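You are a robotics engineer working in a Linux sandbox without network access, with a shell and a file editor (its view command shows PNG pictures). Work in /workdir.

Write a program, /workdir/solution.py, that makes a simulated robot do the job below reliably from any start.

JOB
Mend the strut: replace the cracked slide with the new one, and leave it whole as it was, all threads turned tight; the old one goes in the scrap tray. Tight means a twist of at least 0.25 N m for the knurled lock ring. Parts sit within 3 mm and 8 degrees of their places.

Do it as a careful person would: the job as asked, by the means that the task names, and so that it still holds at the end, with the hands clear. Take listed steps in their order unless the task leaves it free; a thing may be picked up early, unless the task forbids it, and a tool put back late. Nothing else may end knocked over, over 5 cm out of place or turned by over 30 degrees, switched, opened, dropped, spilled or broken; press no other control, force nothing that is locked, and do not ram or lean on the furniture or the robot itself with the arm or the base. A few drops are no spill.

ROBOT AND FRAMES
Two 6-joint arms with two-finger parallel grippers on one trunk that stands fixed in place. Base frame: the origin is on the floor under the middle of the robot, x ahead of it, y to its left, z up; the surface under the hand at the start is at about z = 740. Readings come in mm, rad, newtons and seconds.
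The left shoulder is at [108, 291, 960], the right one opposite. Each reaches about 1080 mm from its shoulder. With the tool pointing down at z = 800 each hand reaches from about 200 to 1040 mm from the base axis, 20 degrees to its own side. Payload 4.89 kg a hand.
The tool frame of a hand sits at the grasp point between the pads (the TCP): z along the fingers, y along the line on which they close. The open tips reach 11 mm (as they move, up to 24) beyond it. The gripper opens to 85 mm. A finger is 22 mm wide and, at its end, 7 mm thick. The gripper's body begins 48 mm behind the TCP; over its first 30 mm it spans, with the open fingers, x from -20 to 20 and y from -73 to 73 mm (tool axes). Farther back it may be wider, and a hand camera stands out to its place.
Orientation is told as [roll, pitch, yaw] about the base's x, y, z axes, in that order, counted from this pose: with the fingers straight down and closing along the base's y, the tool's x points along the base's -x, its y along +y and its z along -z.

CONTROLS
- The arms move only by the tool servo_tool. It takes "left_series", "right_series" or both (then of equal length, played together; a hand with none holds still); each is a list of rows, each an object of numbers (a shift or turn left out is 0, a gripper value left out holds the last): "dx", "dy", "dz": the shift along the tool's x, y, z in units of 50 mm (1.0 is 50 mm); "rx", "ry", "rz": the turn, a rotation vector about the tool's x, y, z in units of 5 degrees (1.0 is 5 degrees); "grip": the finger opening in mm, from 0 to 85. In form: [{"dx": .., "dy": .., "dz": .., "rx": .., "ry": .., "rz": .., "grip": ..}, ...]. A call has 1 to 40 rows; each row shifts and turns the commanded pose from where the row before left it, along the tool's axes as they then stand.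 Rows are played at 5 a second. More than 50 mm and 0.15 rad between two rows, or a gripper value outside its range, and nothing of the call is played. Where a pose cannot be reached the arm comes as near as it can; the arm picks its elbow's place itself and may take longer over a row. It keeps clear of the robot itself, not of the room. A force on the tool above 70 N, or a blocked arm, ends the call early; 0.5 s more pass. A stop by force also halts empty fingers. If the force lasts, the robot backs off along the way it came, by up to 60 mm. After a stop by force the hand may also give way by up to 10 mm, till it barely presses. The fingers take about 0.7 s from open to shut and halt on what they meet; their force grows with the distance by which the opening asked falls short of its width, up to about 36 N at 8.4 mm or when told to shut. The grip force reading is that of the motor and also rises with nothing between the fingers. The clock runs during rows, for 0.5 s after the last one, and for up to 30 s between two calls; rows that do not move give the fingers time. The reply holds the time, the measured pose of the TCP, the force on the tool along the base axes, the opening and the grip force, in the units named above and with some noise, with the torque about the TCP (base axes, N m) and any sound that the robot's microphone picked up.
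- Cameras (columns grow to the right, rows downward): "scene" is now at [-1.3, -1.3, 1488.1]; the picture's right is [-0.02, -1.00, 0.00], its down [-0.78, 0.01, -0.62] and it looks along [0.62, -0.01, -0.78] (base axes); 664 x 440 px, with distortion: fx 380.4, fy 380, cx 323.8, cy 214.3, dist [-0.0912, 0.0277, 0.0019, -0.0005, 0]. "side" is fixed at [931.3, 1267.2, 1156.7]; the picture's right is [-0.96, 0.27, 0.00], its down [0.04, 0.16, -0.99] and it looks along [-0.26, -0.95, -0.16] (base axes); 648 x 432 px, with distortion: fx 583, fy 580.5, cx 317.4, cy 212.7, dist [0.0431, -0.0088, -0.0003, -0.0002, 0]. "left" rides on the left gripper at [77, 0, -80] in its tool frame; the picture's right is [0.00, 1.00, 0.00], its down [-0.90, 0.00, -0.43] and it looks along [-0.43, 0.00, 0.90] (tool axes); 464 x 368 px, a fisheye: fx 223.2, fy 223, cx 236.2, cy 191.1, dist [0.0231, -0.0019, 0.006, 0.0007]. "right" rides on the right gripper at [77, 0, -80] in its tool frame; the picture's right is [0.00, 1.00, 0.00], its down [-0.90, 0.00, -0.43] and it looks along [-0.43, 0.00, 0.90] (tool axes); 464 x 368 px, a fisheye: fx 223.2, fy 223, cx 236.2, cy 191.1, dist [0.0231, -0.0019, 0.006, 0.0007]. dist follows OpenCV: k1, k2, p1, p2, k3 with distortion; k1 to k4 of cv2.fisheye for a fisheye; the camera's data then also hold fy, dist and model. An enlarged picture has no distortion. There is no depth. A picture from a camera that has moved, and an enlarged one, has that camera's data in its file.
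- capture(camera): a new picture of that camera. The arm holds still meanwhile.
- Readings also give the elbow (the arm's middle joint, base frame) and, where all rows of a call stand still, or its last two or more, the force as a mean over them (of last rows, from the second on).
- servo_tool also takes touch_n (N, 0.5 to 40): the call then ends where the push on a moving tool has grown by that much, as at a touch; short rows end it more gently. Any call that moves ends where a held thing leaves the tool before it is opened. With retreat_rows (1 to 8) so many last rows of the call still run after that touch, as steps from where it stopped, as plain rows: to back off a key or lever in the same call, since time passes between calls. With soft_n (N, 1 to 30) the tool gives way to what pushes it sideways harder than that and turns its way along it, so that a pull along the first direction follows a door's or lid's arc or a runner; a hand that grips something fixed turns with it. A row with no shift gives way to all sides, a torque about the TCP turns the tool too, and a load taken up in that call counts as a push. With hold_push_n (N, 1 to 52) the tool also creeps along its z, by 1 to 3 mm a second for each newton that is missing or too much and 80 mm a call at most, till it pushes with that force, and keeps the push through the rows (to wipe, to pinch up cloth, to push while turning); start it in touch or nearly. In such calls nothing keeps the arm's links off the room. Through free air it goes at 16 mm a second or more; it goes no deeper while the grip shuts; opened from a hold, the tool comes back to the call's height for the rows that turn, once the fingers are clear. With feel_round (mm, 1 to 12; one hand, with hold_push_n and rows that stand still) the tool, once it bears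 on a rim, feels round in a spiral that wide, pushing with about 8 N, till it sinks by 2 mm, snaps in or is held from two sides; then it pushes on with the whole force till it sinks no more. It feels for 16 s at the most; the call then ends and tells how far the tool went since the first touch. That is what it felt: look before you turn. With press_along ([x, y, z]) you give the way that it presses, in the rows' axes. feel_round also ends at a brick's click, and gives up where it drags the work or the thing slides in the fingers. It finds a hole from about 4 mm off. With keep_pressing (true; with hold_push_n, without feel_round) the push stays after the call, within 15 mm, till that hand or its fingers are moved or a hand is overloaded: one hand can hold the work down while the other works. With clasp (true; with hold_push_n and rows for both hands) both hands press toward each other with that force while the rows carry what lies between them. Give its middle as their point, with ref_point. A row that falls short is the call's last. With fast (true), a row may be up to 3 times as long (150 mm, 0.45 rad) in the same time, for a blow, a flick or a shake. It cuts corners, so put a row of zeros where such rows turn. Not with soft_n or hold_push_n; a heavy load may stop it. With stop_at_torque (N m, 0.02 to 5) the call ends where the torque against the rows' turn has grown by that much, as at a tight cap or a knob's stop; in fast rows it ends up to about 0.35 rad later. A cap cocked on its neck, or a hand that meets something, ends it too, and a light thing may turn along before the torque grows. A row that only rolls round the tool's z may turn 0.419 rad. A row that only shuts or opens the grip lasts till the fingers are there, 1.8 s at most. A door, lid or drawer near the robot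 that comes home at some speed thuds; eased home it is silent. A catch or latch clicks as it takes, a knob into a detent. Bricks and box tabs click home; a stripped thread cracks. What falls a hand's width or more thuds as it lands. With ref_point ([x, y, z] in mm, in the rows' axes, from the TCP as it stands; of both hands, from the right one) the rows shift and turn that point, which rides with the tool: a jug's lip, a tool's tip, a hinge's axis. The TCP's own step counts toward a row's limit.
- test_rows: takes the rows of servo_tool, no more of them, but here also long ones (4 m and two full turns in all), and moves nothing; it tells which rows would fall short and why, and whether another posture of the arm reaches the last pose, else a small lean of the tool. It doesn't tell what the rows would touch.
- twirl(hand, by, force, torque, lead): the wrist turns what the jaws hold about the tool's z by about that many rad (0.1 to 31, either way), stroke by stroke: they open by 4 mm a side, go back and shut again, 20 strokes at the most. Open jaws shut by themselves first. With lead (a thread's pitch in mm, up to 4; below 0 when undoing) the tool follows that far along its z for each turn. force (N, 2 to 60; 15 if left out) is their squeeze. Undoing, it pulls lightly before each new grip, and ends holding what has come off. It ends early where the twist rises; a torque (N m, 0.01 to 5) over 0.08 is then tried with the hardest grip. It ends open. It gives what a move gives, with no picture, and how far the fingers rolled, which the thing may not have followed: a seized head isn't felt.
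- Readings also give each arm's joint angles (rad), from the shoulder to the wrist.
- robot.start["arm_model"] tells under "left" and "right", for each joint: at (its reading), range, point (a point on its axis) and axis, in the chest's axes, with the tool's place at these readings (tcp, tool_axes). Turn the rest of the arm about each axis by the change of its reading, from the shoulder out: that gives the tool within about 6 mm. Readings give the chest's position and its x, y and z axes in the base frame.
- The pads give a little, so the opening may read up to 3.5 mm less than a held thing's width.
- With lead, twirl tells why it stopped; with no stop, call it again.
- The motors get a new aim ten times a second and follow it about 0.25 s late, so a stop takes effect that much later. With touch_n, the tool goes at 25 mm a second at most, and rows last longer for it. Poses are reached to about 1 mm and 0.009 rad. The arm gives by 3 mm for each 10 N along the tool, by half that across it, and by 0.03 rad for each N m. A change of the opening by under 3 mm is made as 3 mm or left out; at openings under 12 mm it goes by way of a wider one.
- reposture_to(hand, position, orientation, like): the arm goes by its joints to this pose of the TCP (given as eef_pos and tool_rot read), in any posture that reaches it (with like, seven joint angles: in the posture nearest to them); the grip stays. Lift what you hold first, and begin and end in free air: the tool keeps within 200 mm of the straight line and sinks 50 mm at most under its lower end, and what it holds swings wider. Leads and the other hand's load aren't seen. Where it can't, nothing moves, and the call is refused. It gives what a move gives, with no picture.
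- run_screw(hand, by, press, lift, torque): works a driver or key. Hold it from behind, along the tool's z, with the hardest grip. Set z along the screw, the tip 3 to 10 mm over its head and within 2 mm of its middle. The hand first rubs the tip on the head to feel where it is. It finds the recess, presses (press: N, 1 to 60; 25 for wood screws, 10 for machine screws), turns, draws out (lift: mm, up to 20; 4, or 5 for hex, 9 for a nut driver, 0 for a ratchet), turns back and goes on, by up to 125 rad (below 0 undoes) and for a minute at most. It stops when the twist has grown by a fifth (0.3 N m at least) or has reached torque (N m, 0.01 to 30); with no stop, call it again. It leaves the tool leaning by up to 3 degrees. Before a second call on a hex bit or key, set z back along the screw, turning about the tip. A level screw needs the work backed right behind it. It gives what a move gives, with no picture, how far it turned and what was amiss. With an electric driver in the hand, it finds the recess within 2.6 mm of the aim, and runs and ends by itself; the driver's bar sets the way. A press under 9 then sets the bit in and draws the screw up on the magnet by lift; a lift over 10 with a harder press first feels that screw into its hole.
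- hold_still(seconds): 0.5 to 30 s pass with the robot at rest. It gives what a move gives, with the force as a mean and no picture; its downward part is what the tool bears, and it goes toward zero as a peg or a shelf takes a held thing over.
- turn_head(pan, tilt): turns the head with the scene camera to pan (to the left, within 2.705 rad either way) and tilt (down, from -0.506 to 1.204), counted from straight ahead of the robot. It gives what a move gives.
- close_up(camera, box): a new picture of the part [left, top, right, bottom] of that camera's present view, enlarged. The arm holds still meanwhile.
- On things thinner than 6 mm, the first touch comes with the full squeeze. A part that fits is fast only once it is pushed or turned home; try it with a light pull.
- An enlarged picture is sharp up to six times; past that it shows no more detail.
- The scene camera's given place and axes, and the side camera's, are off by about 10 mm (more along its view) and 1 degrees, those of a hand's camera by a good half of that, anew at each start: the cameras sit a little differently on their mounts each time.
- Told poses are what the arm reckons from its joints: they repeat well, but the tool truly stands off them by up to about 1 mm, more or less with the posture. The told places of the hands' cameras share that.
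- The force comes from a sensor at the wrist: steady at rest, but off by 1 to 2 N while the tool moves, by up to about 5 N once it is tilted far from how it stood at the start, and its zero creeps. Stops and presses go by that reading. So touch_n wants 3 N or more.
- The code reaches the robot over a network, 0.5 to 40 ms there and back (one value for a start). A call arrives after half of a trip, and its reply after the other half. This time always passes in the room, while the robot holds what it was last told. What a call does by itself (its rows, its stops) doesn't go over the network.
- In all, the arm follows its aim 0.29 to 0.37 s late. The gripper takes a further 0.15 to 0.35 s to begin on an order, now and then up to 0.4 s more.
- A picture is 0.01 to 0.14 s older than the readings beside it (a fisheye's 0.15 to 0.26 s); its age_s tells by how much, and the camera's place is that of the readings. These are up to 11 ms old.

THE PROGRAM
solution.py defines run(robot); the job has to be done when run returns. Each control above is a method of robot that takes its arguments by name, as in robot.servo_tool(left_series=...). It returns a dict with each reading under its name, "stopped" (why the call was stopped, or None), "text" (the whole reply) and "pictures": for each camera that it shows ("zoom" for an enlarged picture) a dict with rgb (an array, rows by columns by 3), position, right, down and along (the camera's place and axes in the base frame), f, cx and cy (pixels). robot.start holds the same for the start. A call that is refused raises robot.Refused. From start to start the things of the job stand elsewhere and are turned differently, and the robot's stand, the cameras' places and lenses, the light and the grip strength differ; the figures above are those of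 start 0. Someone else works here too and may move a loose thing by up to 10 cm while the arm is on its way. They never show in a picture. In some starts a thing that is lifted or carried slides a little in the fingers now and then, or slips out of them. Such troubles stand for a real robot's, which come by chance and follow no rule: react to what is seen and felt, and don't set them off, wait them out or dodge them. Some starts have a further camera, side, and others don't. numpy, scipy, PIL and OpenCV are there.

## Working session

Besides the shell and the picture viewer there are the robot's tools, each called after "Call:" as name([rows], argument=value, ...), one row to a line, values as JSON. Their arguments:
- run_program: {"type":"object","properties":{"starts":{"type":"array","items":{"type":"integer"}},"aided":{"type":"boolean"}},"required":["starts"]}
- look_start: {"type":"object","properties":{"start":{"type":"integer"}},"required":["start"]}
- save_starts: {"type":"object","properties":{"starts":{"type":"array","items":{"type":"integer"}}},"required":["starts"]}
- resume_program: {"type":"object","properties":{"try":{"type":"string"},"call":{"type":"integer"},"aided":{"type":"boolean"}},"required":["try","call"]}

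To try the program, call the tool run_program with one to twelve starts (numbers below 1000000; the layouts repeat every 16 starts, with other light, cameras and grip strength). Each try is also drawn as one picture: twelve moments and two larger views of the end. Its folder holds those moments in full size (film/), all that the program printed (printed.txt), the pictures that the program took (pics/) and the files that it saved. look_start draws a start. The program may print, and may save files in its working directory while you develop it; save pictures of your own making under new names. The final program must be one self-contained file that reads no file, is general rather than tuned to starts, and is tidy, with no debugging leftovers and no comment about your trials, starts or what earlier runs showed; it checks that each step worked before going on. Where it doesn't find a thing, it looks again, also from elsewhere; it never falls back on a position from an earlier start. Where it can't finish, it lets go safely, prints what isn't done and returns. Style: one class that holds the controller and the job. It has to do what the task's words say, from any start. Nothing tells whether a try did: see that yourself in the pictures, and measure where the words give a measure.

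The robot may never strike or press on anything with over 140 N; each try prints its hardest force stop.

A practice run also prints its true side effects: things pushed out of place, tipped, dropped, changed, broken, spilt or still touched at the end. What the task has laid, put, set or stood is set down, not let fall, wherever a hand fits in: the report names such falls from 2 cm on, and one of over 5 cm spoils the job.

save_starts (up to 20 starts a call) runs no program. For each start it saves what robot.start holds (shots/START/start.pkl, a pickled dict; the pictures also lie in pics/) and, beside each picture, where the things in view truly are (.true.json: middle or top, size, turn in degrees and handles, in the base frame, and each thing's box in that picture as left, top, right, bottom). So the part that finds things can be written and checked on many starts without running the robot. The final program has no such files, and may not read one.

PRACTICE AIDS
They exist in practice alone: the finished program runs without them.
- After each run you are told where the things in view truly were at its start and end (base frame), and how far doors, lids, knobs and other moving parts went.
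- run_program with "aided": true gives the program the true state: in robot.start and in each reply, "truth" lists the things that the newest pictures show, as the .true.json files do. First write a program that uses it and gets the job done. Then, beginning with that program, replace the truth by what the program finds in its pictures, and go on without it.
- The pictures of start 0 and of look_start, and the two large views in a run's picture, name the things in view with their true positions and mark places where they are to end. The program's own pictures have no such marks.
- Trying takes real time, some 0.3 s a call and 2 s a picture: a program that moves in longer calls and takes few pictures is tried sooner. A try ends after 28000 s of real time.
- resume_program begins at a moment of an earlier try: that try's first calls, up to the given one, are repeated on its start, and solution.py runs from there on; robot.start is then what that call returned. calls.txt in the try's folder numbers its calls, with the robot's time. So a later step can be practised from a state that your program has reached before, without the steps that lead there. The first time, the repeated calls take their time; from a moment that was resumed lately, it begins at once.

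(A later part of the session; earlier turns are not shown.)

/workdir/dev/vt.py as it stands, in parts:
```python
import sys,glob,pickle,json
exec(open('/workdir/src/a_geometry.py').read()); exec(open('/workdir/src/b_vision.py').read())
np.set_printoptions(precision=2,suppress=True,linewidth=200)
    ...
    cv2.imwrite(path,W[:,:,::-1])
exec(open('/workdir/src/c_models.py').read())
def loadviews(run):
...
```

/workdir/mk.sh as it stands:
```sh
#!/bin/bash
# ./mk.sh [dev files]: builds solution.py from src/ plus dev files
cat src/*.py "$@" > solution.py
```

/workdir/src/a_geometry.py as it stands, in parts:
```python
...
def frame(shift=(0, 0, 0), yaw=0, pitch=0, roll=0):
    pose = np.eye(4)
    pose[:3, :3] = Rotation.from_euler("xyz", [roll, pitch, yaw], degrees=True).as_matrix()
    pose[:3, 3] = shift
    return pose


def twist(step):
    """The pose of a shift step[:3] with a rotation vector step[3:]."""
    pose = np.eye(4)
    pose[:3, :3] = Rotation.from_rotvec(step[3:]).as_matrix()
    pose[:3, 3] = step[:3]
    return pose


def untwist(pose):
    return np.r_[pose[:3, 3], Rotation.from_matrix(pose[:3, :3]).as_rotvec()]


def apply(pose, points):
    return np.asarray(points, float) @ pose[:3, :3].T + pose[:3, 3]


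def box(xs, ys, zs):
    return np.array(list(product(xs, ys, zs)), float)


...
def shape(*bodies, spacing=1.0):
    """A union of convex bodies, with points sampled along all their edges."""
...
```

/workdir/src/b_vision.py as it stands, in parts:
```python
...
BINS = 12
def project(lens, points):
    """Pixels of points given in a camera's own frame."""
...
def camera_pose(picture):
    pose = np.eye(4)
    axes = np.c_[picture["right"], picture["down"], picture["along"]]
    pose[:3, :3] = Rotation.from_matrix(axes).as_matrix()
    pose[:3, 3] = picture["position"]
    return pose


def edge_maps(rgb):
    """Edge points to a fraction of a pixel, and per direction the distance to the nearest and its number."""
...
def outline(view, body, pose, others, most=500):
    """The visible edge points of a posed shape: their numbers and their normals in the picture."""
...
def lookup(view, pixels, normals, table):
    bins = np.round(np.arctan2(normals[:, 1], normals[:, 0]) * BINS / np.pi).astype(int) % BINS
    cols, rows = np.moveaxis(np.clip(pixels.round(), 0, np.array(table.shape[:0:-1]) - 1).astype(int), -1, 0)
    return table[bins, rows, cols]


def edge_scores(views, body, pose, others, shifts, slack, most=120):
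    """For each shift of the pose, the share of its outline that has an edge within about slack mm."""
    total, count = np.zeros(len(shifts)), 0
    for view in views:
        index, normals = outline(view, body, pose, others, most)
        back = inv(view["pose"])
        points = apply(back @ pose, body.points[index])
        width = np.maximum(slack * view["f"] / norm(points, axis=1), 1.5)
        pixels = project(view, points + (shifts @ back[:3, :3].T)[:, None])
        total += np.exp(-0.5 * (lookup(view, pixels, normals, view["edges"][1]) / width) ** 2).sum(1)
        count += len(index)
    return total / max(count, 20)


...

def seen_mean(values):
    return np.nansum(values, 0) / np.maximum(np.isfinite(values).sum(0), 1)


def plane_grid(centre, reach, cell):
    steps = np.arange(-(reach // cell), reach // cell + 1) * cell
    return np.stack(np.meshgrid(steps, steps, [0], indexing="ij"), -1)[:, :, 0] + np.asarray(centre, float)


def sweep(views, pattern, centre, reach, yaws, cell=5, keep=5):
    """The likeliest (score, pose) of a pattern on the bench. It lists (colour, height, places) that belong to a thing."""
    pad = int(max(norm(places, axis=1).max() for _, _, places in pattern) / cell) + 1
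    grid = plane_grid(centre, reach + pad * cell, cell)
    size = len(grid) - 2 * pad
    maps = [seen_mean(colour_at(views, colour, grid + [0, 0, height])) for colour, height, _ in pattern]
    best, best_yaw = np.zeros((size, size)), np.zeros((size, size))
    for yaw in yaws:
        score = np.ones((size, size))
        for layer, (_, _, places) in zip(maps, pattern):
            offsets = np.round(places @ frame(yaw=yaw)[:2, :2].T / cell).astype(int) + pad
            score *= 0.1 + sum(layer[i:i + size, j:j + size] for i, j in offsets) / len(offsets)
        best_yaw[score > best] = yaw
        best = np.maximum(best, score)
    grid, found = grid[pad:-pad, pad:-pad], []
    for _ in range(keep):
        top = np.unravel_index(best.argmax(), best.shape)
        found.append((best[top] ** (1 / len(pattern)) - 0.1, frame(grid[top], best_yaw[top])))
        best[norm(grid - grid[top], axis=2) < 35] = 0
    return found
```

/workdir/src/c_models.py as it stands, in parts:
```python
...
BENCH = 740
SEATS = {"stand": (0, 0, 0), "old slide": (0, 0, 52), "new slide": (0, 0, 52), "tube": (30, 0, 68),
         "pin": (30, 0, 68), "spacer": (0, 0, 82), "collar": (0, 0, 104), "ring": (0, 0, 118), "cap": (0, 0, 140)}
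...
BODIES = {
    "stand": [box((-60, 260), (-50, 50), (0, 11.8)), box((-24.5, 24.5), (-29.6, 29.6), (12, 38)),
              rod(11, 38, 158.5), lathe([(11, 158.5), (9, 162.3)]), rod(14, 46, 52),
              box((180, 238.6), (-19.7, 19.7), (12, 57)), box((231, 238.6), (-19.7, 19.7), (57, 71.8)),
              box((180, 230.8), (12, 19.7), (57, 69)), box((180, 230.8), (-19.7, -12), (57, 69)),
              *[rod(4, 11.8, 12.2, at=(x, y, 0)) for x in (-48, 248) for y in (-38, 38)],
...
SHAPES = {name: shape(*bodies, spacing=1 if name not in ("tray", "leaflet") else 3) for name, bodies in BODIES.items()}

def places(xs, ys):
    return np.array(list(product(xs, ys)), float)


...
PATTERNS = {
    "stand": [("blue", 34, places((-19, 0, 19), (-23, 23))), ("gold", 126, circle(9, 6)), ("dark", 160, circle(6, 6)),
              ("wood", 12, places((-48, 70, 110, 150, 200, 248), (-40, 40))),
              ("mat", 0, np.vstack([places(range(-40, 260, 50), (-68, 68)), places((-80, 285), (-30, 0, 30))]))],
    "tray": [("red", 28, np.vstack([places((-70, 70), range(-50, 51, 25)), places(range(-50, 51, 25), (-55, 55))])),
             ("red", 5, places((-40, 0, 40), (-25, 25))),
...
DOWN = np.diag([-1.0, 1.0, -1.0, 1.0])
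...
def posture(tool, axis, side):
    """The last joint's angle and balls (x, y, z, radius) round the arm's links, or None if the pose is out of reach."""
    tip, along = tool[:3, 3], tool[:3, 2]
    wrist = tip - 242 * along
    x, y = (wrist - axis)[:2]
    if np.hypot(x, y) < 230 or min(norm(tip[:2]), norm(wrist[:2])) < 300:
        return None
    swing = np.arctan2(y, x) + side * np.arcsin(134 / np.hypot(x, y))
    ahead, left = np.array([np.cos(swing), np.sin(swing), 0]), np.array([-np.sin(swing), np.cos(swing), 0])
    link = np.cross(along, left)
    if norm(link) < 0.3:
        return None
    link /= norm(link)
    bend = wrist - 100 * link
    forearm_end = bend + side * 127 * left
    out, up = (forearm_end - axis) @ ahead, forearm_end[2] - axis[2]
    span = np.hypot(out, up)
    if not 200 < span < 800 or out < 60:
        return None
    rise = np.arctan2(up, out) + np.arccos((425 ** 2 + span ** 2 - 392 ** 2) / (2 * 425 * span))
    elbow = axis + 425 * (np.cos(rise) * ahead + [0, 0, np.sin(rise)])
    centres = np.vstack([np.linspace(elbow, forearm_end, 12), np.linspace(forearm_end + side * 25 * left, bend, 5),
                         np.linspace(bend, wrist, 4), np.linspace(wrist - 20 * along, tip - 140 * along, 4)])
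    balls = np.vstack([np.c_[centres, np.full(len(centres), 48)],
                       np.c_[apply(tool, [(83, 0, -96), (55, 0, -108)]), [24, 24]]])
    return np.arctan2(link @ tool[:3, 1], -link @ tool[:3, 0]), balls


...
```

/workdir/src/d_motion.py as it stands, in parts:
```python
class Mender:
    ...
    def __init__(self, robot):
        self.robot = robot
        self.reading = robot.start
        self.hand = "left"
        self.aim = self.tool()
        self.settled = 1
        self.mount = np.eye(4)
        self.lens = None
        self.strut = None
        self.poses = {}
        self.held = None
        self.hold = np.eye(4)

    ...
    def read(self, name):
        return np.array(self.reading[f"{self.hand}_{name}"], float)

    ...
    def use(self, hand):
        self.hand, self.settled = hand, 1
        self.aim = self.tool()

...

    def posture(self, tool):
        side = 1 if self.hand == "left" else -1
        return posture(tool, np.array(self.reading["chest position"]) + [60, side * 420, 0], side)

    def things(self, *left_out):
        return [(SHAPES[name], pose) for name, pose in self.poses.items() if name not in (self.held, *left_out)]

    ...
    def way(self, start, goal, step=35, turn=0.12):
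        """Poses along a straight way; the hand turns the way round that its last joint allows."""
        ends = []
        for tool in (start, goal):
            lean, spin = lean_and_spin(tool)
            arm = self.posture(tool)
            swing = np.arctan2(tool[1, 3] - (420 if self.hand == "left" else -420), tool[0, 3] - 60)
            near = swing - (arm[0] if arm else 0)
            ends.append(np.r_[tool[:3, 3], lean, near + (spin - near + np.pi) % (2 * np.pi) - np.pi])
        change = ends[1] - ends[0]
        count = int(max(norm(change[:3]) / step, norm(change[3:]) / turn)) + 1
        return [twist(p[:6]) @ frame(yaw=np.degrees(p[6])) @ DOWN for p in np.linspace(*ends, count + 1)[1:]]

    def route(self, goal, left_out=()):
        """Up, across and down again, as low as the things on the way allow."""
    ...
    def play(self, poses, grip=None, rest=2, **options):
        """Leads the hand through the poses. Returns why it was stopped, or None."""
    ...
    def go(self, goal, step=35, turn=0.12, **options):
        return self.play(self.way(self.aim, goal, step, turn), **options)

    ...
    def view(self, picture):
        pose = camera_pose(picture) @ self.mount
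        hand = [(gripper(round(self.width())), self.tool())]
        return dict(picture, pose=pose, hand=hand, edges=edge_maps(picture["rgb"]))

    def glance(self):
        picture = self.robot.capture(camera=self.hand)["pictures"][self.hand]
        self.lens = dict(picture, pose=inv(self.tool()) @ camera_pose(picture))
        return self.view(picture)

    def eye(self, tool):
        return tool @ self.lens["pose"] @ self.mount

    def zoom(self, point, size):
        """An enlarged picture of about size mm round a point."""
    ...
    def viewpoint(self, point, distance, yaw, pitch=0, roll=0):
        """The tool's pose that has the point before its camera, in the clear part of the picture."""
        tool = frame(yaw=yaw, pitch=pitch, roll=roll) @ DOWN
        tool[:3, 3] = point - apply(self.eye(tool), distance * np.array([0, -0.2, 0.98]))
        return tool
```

```bash
cd /workdir; python3 - <<'E'
import re
s=open('src/b_vision.py').read()
a=s.index('def edge_scores'); b=s.index('def seen_mean')
new='''def edge_scores(views, body, pose, others, shifts, slack, colour=None, most=120):
    """For each shift of the pose, the share of its outline that has an edge within about slack mm, by that colour."""
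    total, count = np.zeros(len(shifts)), 0
    for view in views:
        index, normals = outline(view, body, pose, others, most)
        back = inv(view["pose"])
        points = apply(back @ pose, body.points[index])
        width = np.maximum(slack * view["f"] / norm(points, axis=1), 1.5)
        pixels = project(view, points + (shifts @ back[:3, :3].T)[:, None])
        hits = np.exp(-0.5 * (lookup(view, pixels, normals, view["edges"][1]) / width) ** 2)
        if colour:
            hits *= 0.2 + 0.8 * lookup(view, pixels, normals, spread_colour(view, colour))
        total += hits.sum(1)
        count += len(index)
    return total / max(count, 20)


def refine(views, body, pose, others, spread, pivot, slack=2.0, mount_spread=np.zeros(6)):
    """Draws a shape's outline onto the edges in the views.

    spread tells how far the pose may be off along and about the axes of the pivot (mm, rad), mount_spread the
    same for the camera on its mount. Returns the pose and the correction of the mount.
    """
    scale = np.r_[spread, mount_spread]
    state = np.zeros(12)
    lever = inv(pivot) @ pose
    for width in np.geomspace(slack, 0.25, 6):
        posed = [dict(view, pose=view["pose"] @ twist(state[6:])) for view in views]
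        outlines = [outline(view, body, pivot @ twist(state[:6]) @ lever, others) for view in posed]
        for _ in range(3):
            matrix, vector = np.eye(12), -state / np.maximum(scale, 1e-9)
            for view, (index, normals) in zip(views, outlines):
                to_camera = inv(view["pose"] @ twist(state[6:])) @ pivot @ twist(state[:6])
                own = apply(lever, body.points[index])
                points = apply(to_camera, own)
                pixels = project(view, points)
                found = view["edges"][0][lookup(view, pixels, normals, view["edges"][2])]
                per_mm = view["f"] / norm(points, axis=1)
                miss = norm(found - pixels, axis=1) / np.maximum(width * per_mm, 1.2)
                weight = np.exp(-0.25 * miss ** 2) / np.maximum(0.6 * per_mm, 1.5) / np.sqrt(1 + len(index) / 200)
                pull = np.stack([((project(view, points + 0.01 * e) - pixels) * normals).sum(1) / 0.01
                                 for e in np.eye(3)], 1)
                own_pull = pull @ to_camera[:3, :3]
                rows = np.c_[own_pull, np.cross(own, own_pull), -pull, -np.cross(points, pull)]
                rows *= scale * weight[:, None]
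                matrix += rows.T @ rows
                vector += rows.T @ (weight * ((found - pixels) * normals).sum(1))
            state += scale * np.linalg.solve(matrix, vector)
    return pivot @ twist(state[:6]) @ lever, twist(state[6:])


def balance(rgb):
    """The gains that give the green bench mat its usual colour in a camera's pictures."""
    pixels = cv2.blur(rgb, (3, 3)).reshape(-1, 3).astype(float)
    light = pixels.sum(1)
    r, g, b = pixels.T / (light + 30)
    green = (g - r > 0.035) & (g - b > 0.005) & (light > 120)
    if green.sum() < 500:
        return np.ones(3)
    lit = green & (np.abs(light / np.percentile(light[green], 65) - 1) < 0.1)
    return [105, 129, 116] / np.median(pixels[lit], axis=0)


def colours(view):
    """How much each pixel looks like each kind of surface, from 0 to 1."""
    if "colours" in view:
        return view["colours"]
    image = cv2.GaussianBlur((view["rgb"] * view["gain"]).astype(np.float32), (0, 0), 0.7)
    r, g, b = np.moveaxis(image, 2, 0) / (image.sum(2) + 30)
    light = image.sum(2) / 350

    def over(value, level, blur=0.04):
        return np.clip((value - level) / blur + 0.5, 0, 1)

    green = over(g - r, 0.03, 0.03) * over(g - b, -0.005, 0.03)
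    plain = (1 - green) * over(0.09, np.maximum(np.abs(r - b), np.abs(r - g)))
    view["colours"] = {
        "mat": green * over(light, 0.25, 0.1),
        "wood": over(r - b, 0.08) * over(r - g, 0.02) * over(0.17, r - g) * over(0.17, g - b),
        "gold": over(g - b, 0.15) * over(r - g, -0.02),
        "blue": over(b - r, 0.11) * over(b - g, 0.07),
        "red": over(r - g, 0.2, 0.08) * over(0.08, g - b),
        "pale": plain * over(light, 0.8, 0.3),
        "grey": plain * over(light, 0.45, 0.2),
        "dark": np.maximum(over(0.27, light, 0.1), plain * over(0.8, light, 0.2)) * over(0.1, np.abs(r - b))}
    return view["colours"]


def spread_colour(view, colour):
    """A table for lookup that tells where a colour is within about a millimetre."""
    size = 2 * max(2, round(view["f"] / 160)) + 1
    near = cv2.dilate(colours(view)[colour], np.ones((size, size), np.uint8))
    return np.broadcast_to(near, (BINS, *near.shape))


def unoccluded(view, things):
    """A mask of the picture without the things, the gripper and a fisheye's black corners."""
    mask = np.ones(view["rgb"].shape[:2], np.uint8)
    for body, pose in [*view["hand"], *things]:
        for solid in body.solids:
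            corners = solid.corners if len(solid.corners) > 16 else (solid.corners[:, None] + solid.corners) / 2
            seen = apply(inv(view["pose"]) @ pose, corners.reshape(-1, 3))
            if (seen[:, 2] > 0).any():
                pixels = np.clip(project(view, seen[seen[:, 2] > 0]), -4e3, 4e3).astype(np.int32)
                cv2.fillConvexPoly(mask, cv2.convexHull(pixels), 0)
    if view.get("model") == "fisheye":
        rows, cols = np.indices(mask.shape)
        mask[np.hypot(cols - view["cx"], rows - view["cy"]) > 1.03 * view["f"]] = 0
    return mask.astype(np.float32)


def colour_at(views, colour, grid, things=()):
    """For each view and place of the grid how much it shows that colour there; NaN where the place is out of sight."""
    layers = []
    for view in views:
        seen = apply(inv(view["pose"]), grid)
        pixels = np.where(seen[..., 2:] > 20, project(view, seen), -9).astype(np.float32)
        value, valid = (cv2.remap(image, pixels, None, cv2.INTER_LINEAR)
                        for image in (colours(view)[colour], unoccluded(view, things)))
        layers.append(np.where(valid > 0.99, value, np.nan))
    return np.array(layers)


'''
s=s[:a]+new+s[b:]
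s=s.replace("def sweep(views, pattern, centre, reach, yaws, cell=5, keep=5):","def sweep(views, pattern, centre, reach, yaws, cell=5, keep=1, things=()):")
s=s.replace("colour_at(views, colour, grid + [0, 0, height]))","colour_at(views, colour, grid + [0, 0, height], things))")
open('src/b_vision.py','w').write(s)

s=open('src/c_models.py').read()
s=s.replace("span < 800","span < 808")
s=s.replace('''

def places(xs, ys):''','''STACK = ["old slide", "tube", "pin", "spacer", "collar", "ring", "cap"]
WHOLE = shape(*[corners + SEATS[name] for name in ["stand", *STACK] for corners in BODIES[name]])


def places(xs, ys):''',1)
open('src/c_models.py','w').write(s)

s=open('src/d_motion.py').read()
s=s.replace('''        self.lens = None
''','''        self.lens = None
        self.gain = None
''')
s=s.replace('''        return dict(picture, pose=pose, hand=hand, edges=edge_maps(picture["rgb"]))''','''        if self.gain is None:
            self.gain = balance(picture["rgb"])
        return dict(picture, pose=pose, hand=hand, gain=self.gain, edges=edge_maps(picture["rgb"]))''')
s+='''
    def look_at(self, point, distance, yaw, size=None, pitch=0):
        """A picture of the point from above, leaning toward the robot if it has to; None if the arm can't get there."""
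        tool = self.viewpoint(point, distance, yaw, pitch)
        x, y = (point - self.shoulder())[:2]
        for lean in (0, 0.2, 0.4, 0.6):
            turn = twist(np.r_[0, 0, 0, np.array([y, -x, 0]) * lean / np.hypot(x, y)])
            poses = self.route(frame(point) @ turn @ frame(-point) @ tool)
            if poses is not None and not self.play(poses):
                return self.zoom(point, size) if size else self.glance()
        return None
'''
s=s.replace('''    def posture(self, tool):
        side = 1 if self.hand == "left" else -1
        return posture(tool, np.array(self.reading["chest position"]) + [60, side * 420, 0], side)
''','''    def side(self):
        return 1 if self.hand == "left" else -1

    def shoulder(self):
        return np.array(self.reading["chest position"]) + [60, self.side() * 420, 0]

    def posture(self, tool):
        return posture(tool, self.shoulder(), self.side())
''')
s=s.replace('''            swing = np.arctan2(tool[1, 3] - (420 if self.hand == "left" else -420), tool[0, 3] - 60)
''','''            swing = np.arctan2(*(tool[:3, 3] - self.shoulder())[1::-1])
''')
open('src/d_motion.py','w').write(s)
E
cat > src/e_survey.py <<'E'

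    # ------------------------------------------------------------ getting to know the bench

    def at(self, *point):
        return apply(self.strut, point)

    def heading(self):
        return yaw_of(self.strut)

    def park_arm(self, hand):
        self.use(hand)
        self.go(frame((420, self.side() * 450, 1200)) @ DOWN, grip=85)

    def find_strut(self):
        """Finds the strut and the leaflet with the head's camera, and chooses the arm."""
        picture = self.robot.start["pictures"]["scene"]
        for pan, tilt in ((0, 0.85), (0.45, 0.8), (-0.45, 0.8), (0, 0.6), (None, None)):
            views = [dict(picture, pose=camera_pose(picture), hand=[], gain=balance(picture["rgb"]))]
            score, pose = sweep(views, PATTERNS["stand"], (700, 0, BENCH), 700, range(0, 360, 5))[0]
            if score > 0.55:
                break
            if pan is None:
                raise RuntimeError("the strut is not in sight")
            self.park_arm("left")
            self.park_arm("right")
            self.robot.turn_head(pan=pan, tilt=tilt)
            picture = self.robot.capture(camera="scene")["pictures"]["scene"]
        self.strut = self.poses["stand"] = pose
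        self.poses["leaflet"] = sweep(views, PATTERNS["leaflet"], pose[:3, 3], 500, range(0, 360, 4))[0][1]
        idle, busy = ("right", "left") if pose[1, 3] > 0 else ("left", "right")
        self.park_arm(idle)
        self.use(busy)
        self.glance()
        self.gain = None

    def fit_strut(self, views, slack):
        """Refines the strut's pose together with the camera's place on its mount."""
        self.strut, mount = refine(views, WHOLE, self.strut, [], [10, 10, 0.7, 0.001, 0.001, 0.05], self.strut, slack,
                                   np.array([6, 6, 6, 0.012, 0.012, 0.012]))
        self.remount(views, mount)
        self.poses.update({name: self.seat(name) for name in ["stand", *STACK]})

    def remount(self, views, correction):
        self.mount = self.mount @ correction
        for view in views:
            view["pose"] = view["pose"] @ correction

    def seat(self, name):
        return self.strut @ frame(SEATS[name])

    def survey(self):
        """Measures the strut, calibrates the hand's camera on it, and maps the bench round it."""
        views = [self.look_at(self.at(90, 0, 50), 400, self.heading() + turn) for turn in (90, 0, -90, 180)]
        views = [view for view in views if view]
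        if len(views) < 2:
            raise RuntimeError("the arm can't get over the strut")
        rows, seen = [], []
        for view in views:
            _, pose = sweep([view], PATTERNS["stand"], self.at(0, 0, 0), 70, self.heading() + np.arange(-24, 25, 2), cell=2)[0]
            pose, _ = refine([view], WHOLE, pose, [], [5, 5, 5, 0.01, 0.01, 0.05], pose, 4)
            rows.append(np.c_[np.eye(2), -view["pose"][:2, :2]])
            seen.append(pose)
        solution = np.linalg.lstsq(np.vstack(rows), np.concatenate([pose[:2, 3] for pose in seen]), rcond=None)[0]
        self.strut = frame((*solution[:2], BENCH), yaw_of(np.mean(seen, axis=0)))
        self.remount(views, frame((*solution[2:], 0)))
        self.fit_strut(views, 5)
        wide = [self.look_at(self.at(u, 40, 0), 450, self.heading() + turn) for u, turn in ((380, 0), (-200, -90))]
        wide = views + [view for view in wide if view]
        self.find_furniture("leaflet", wide)
        self.find_furniture("tray", wide)
        near = [self.look_at(self.at(*point), distance, self.heading() + turn, size, pitch)
                for point, distance, turn, size, pitch in (((200, 0, 50), 220, -90, 170, 0), ((10, 0, 90), 230, -90, 200, -20),
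                                                           ((10, 0, 90), 230, 0, 200, -5), ((20, 0, 90), 240, 90, 200, 15))]
        near = [view for view in near if view]
        before = self.mount
        self.fit_strut(views + near, 2)
        for view in wide[len(views):]:
            view["pose"] = view["pose"] @ inv(before) @ self.mount
        if edge_scores(near, WHOLE, self.strut, [], np.zeros((1, 3)), 0.5)[0] < 0.25:
            raise RuntimeError("the strut does not look as expected")
        self.overview = wide
        self.map_mat()

    def find_furniture(self, name, views):
        score, pose = sweep(views, PATTERNS[name], self.at(0, -50, 0), 450, range(0, 360, 3), cell=4)[0]
        if score > 0.5:
            self.poses[name], _ = refine(views, SHAPES[name], pose, self.things(name), [5, 5, 0, 0, 0, 0.05], pose, 4)
        return score > 0.5

    def map_mat(self):
        """For each place round the strut, how far the bare mat reaches from it."""
        grid = apply(self.strut, plane_grid((0, 0, 0), 500, 5))
        bare = np.nan_to_num(colour_at(self.overview, "mat", grid)).max(0) > 0.6
        self.room = 5 * cv2.distanceTransform(np.pad(bare[1:-1, 1:-1], 1).astype(np.uint8), cv2.DIST_L2, 5)
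E
python3 - <<'E'
s=open('/workdir/src/a_geometry.py').read()
s=s.replace('''def box(xs''','''def yaw_of(pose):
    return np.degrees(np.arctan2(pose[1, 0], pose[0, 0]))


def box(xs''',1)
open('/workdir/src/a_geometry.py','w').write(s)
E
cat > dev/dev.py <<'E'


# ================= dev helpers
import pickle, time
np.set_printoptions(precision=2,suppress=True,linewidth=200)
TN={'old slide':'cracked slide','new slide':'new slide','tube':'brace tube','pin':'brace pin','spacer':'spacer sleeve','collar':'strap collar','ring':'knurled lock ring','cap':'eye cap','tray':'scrap tray','leaflet':'strut leaflet'}
def ypr(T): return Rotation.from_matrix(T[:3,:3]).as_euler('xyz',degrees=True)[::-1].round(1)
class Dev(Mender):
    def __init__(s,robot):
        super().__init__(robot); s.views=[]; s.T={}; s.tag=''; s.note(robot.start)
        for f in ('capture','close_up'):
            def wrap(g):
                def h(**k):
                    r=g(**k); s.note(r); return r
                return h
            try: setattr(robot,f,wrap(getattr(robot,f)))
            except Exception as e: print('nowrap',e)
    def note(s,r):
        for t in r.get('truth',[]) or []:
            if 'centre' in t: s.T[t['name']]=t
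    def view(s,picture):
        v=super().view(picture)
        s.views.append(dict(picture,tool=s.tool(),width=s.width(),tag=s.tag,mount=s.mount,gain=s.gain,poses=dict(s.poses),held=s.held,hold=s.hold,truth=dict(s.T),strut=s.strut))
        return v
    def truth(s,*names):
        for n in names:
            t=s.T.get(TN[n])
            if t: print('   T',n,apply(inv(s.strut),t['centre']).round(1),round((t['yaw']-s.heading())%360-180,1),t['tilt'])
    def rel(s,T):
        t=inv(s.strut)@T; return f'{t[:3,3].round(1)} {ypr(t)}'
    def log(s,tag):
        r=s.reading
        extra=[l for l in r['text'].split('\n') if not l.startswith(('t:','left','right','chest','head','truth'))]
        print(f"{r['t']:.1f} {tag}: p",s.rel(s.tool()@DOWN) if s.strut is not None else '','F',((s.strut[:3,:3].T if s.strut is not None else np.eye(3))@s.read('ft_force')).round(1),'Mz',s.read('ft_torque')[2],'w',s.width(),' | '.join(x[:70] for x in extra))
    def save(s): pickle.dump(s.views,open('views.pkl','wb'))
E
cat > dev/x2.py <<'E'
def run(robot):
    m=Dev(robot); t0=time.process_time()
    f=m.fit_strut
    def g(views,slack):
        f(views,slack); T=m.T['spacer sleeve']
        print('fit',len(views),(m.strut[:3,3]-[*T['centre'][:2],740]).round(1),round((m.heading()-T['yaw'])%360-180,2),'mount',untwist(m.mount)[:3].round(1),np.degrees(untwist(m.mount)[3:]).round(2),[round(float(edge_scores([v],WHOLE,m.strut,[],np.zeros((1,3)),.5)[0]),2) for v in views])
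    m.fit_strut=g
    try:
        m.find_strut(); m.survey()
        for n in('tray','leaflet'): print(n,m.rel(m.poses[n]@frame((0,-96*(n=='leaflet'),0)))); m.truth(n)
        cv2.imwrite('room.png',np.clip(m.room*4,0,255).astype(np.uint8))
    finally:
        m.save(); print('cpu',time.process_time()-t0,'t',m.reading['t'])
E
./mk.sh dev/dev.py dev/x2.py; python3 -c "import solution"
```

```text
(no output)
```

Call:
run_program(starts=[0,1], aided=true)

```text
start 0: the program ran to its end; ended at 51 s after 22 calls; force stops 0; side effects: none; picture: runs/018_start0/film.png
truly, at the start (base frame, mm): new slide middle [885.0, 205.0, 755.0], turned 53.0 degrees; brace tube middle [777.0, 218.0, 808.0], turned -135.0 degrees; brace pin middle [703.0, 159.0, 808.0], turned -135.0 degrees; spacer sleeve middle [689.0, 131.0, 833.0], turned -135.0 degrees; strap collar middle [682.0, 124.0, 851.0], turned -135.0 degrees; knurled lock ring middle [689.0, 131.0, 866.0], turned -135.0 degrees; eye cap middle [689.0, 131.0, 907.0], turned -135.0 degrees; cracked slide middle [699.0, 140.0, 807.0], turned -135.0 degrees; scrap tray top [458.0, -53.0, 744.0], turned -129.0 degrees; scrap tray middle [458.0, -53.0, 755.0], turned -129.0 degrees; set screw box middle [679.0, -269.0, 762.0], turned -138.0 degrees; strut leaflet middle [857.0, -22.0, 873.0], turned -133.0 degrees
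truly, at the end (base frame, mm): new slide middle [885.0, 205.0, 755.0], turned 53.0 degrees; brace tube middle [777.0, 218.0, 808.0], turned -135.0 degrees; brace pin middle [703.0, 159.0, 808.0], turned -135.0 degrees; spacer sleeve middle [689.0, 131.0, 833.0], turned -135.0 degrees; strap collar middle [682.0, 124.0, 851.0], turned -135.0 degrees; knurled lock ring middle [689.0, 131.0, 866.0], turned -135.0 degrees; eye cap middle [689.0, 131.0, 907.0], turned -135.0 degrees; cracked slide middle [699.0, 140.0, 807.0], turned -135.0 degrees; scrap tray top [458.0, -53.0, 744.0], turned -129.0 degrees; strut leaflet middle [857.0, -22.0, 873.0], turned -133.0 degrees; scrap tray middle [458.0, -53.0, 755.0], turned -129.0 degrees
fit 4 [-0.1 -0.4 -0.1] -0.41 mount [ 0.1  1.4 -5.2] [0.11 0.35 0.26] [0.61, 0.6, 0.53, 0.55]
fit 8 [ 0.  -0.7  0.2] -0.18 mount [-1.1  0.4 -5.9] [-0.03  0.51  0.04] [0.61, 0.54, 0.52, 0.55, 0.81, 0.67, 0.74, 0.73]
tray [-294.    35.7    0.1] [5.1 0.1 0. ]
   T tray [-293.1   32.8   15.2] 6.2 0
leaflet [   9.1 -226.5   -0.3] [1.2 0.1 0. ]
   T leaflet [  11.9 -226.5  132.7] 2.2 0
cpu 4.506783008999999 t 51.4

start 1: the program ran to its end; ended at 56 s after 23 calls; force stops 0; side effects: none; picture: runs/018_start1/film.png
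truly, at the start (base frame, mm): new slide middle [1014.0, -188.0, 755.0], turned -25.0 degrees; brace tube middle [804.0, -195.0, 808.0], turned -180.0 degrees; brace pin middle [710.0, -184.0, 808.0], turned -180.0 degrees; spacer sleeve middle [680.0, -195.0, 833.0], turned -180.0 degrees; strap collar middle [670.0, -195.0, 851.0], turned -180.0 degrees; knurled lock ring middle [680.0, -195.0, 866.0], turned -180.0 degrees; eye cap middle [680.0, -195.0, 907.0], turned -180.0 degrees; cracked slide middle [694.0, -195.0, 807.0], turned -180.0 degrees; scrap tray top [386.0, -190.0, 744.0], turned -164.0 degrees; set screw box middle [390.0, -470.0, 762.0], turned 177.0 degrees; strut leaflet middle [713.0, -395.0, 873.0], turned 171.0 degrees; scrap tray middle [386.0, -190.0, 755.0], turned -164.0 degrees
truly, at the end (base frame, mm): new slide middle [1014.0, -188.0, 755.0], turned -25.0 degrees; brace tube middle [804.0, -195.0, 808.0], turned -180.0 degrees; brace pin middle [710.0, -184.0, 808.0], turned -180.0 degrees; spacer sleeve middle [680.0, -195.0, 833.0], turned -180.0 degrees; strap collar middle [670.0, -195.0, 851.0], turned -180.0 degrees; knurled lock ring middle [680.0, -195.0, 866.0], turned -180.0 degrees; eye cap middle [680.0, -195.0, 907.0], turned -180.0 degrees; cracked slide middle [694.0, -195.0, 807.0], turned -180.0 degrees; scrap tray top [386.0, -190.0, 744.0], turned -164.0 degrees; strut leaflet middle [713.0, -395.0, 873.0], turned 171.0 degrees; scrap tray middle [386.0, -190.0, 755.0], turned -164.0 degrees
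fit 4 [-0.2  1.2 -0. ] 0.17 mount [-2.2 -4.1 -2.6] [ 0.31 -0.34 -0.22] [0.48, 0.57, 0.59, 0.53]
fit 8 [-0.3  1.4 -0.1] -0.0 mount [-2.3 -5.4 -2.9] [ 0.16 -0.4  -0.11] [0.47, 0.56, 0.58, 0.52, 0.79, 0.69, 0.77, 0.75]
tray [-294.9    4.9    0.5] [15.3  0.1  0. ]
   T tray [-293.7    3.6   15.5] 16.0 0
leaflet [  33.1 -200.5   -0. ] [-9.2  0.1 -0. ]
   T leaflet [  33.5 -201.4  133. ] -9.0 0
cpu 4.891957311 t 55.8
```

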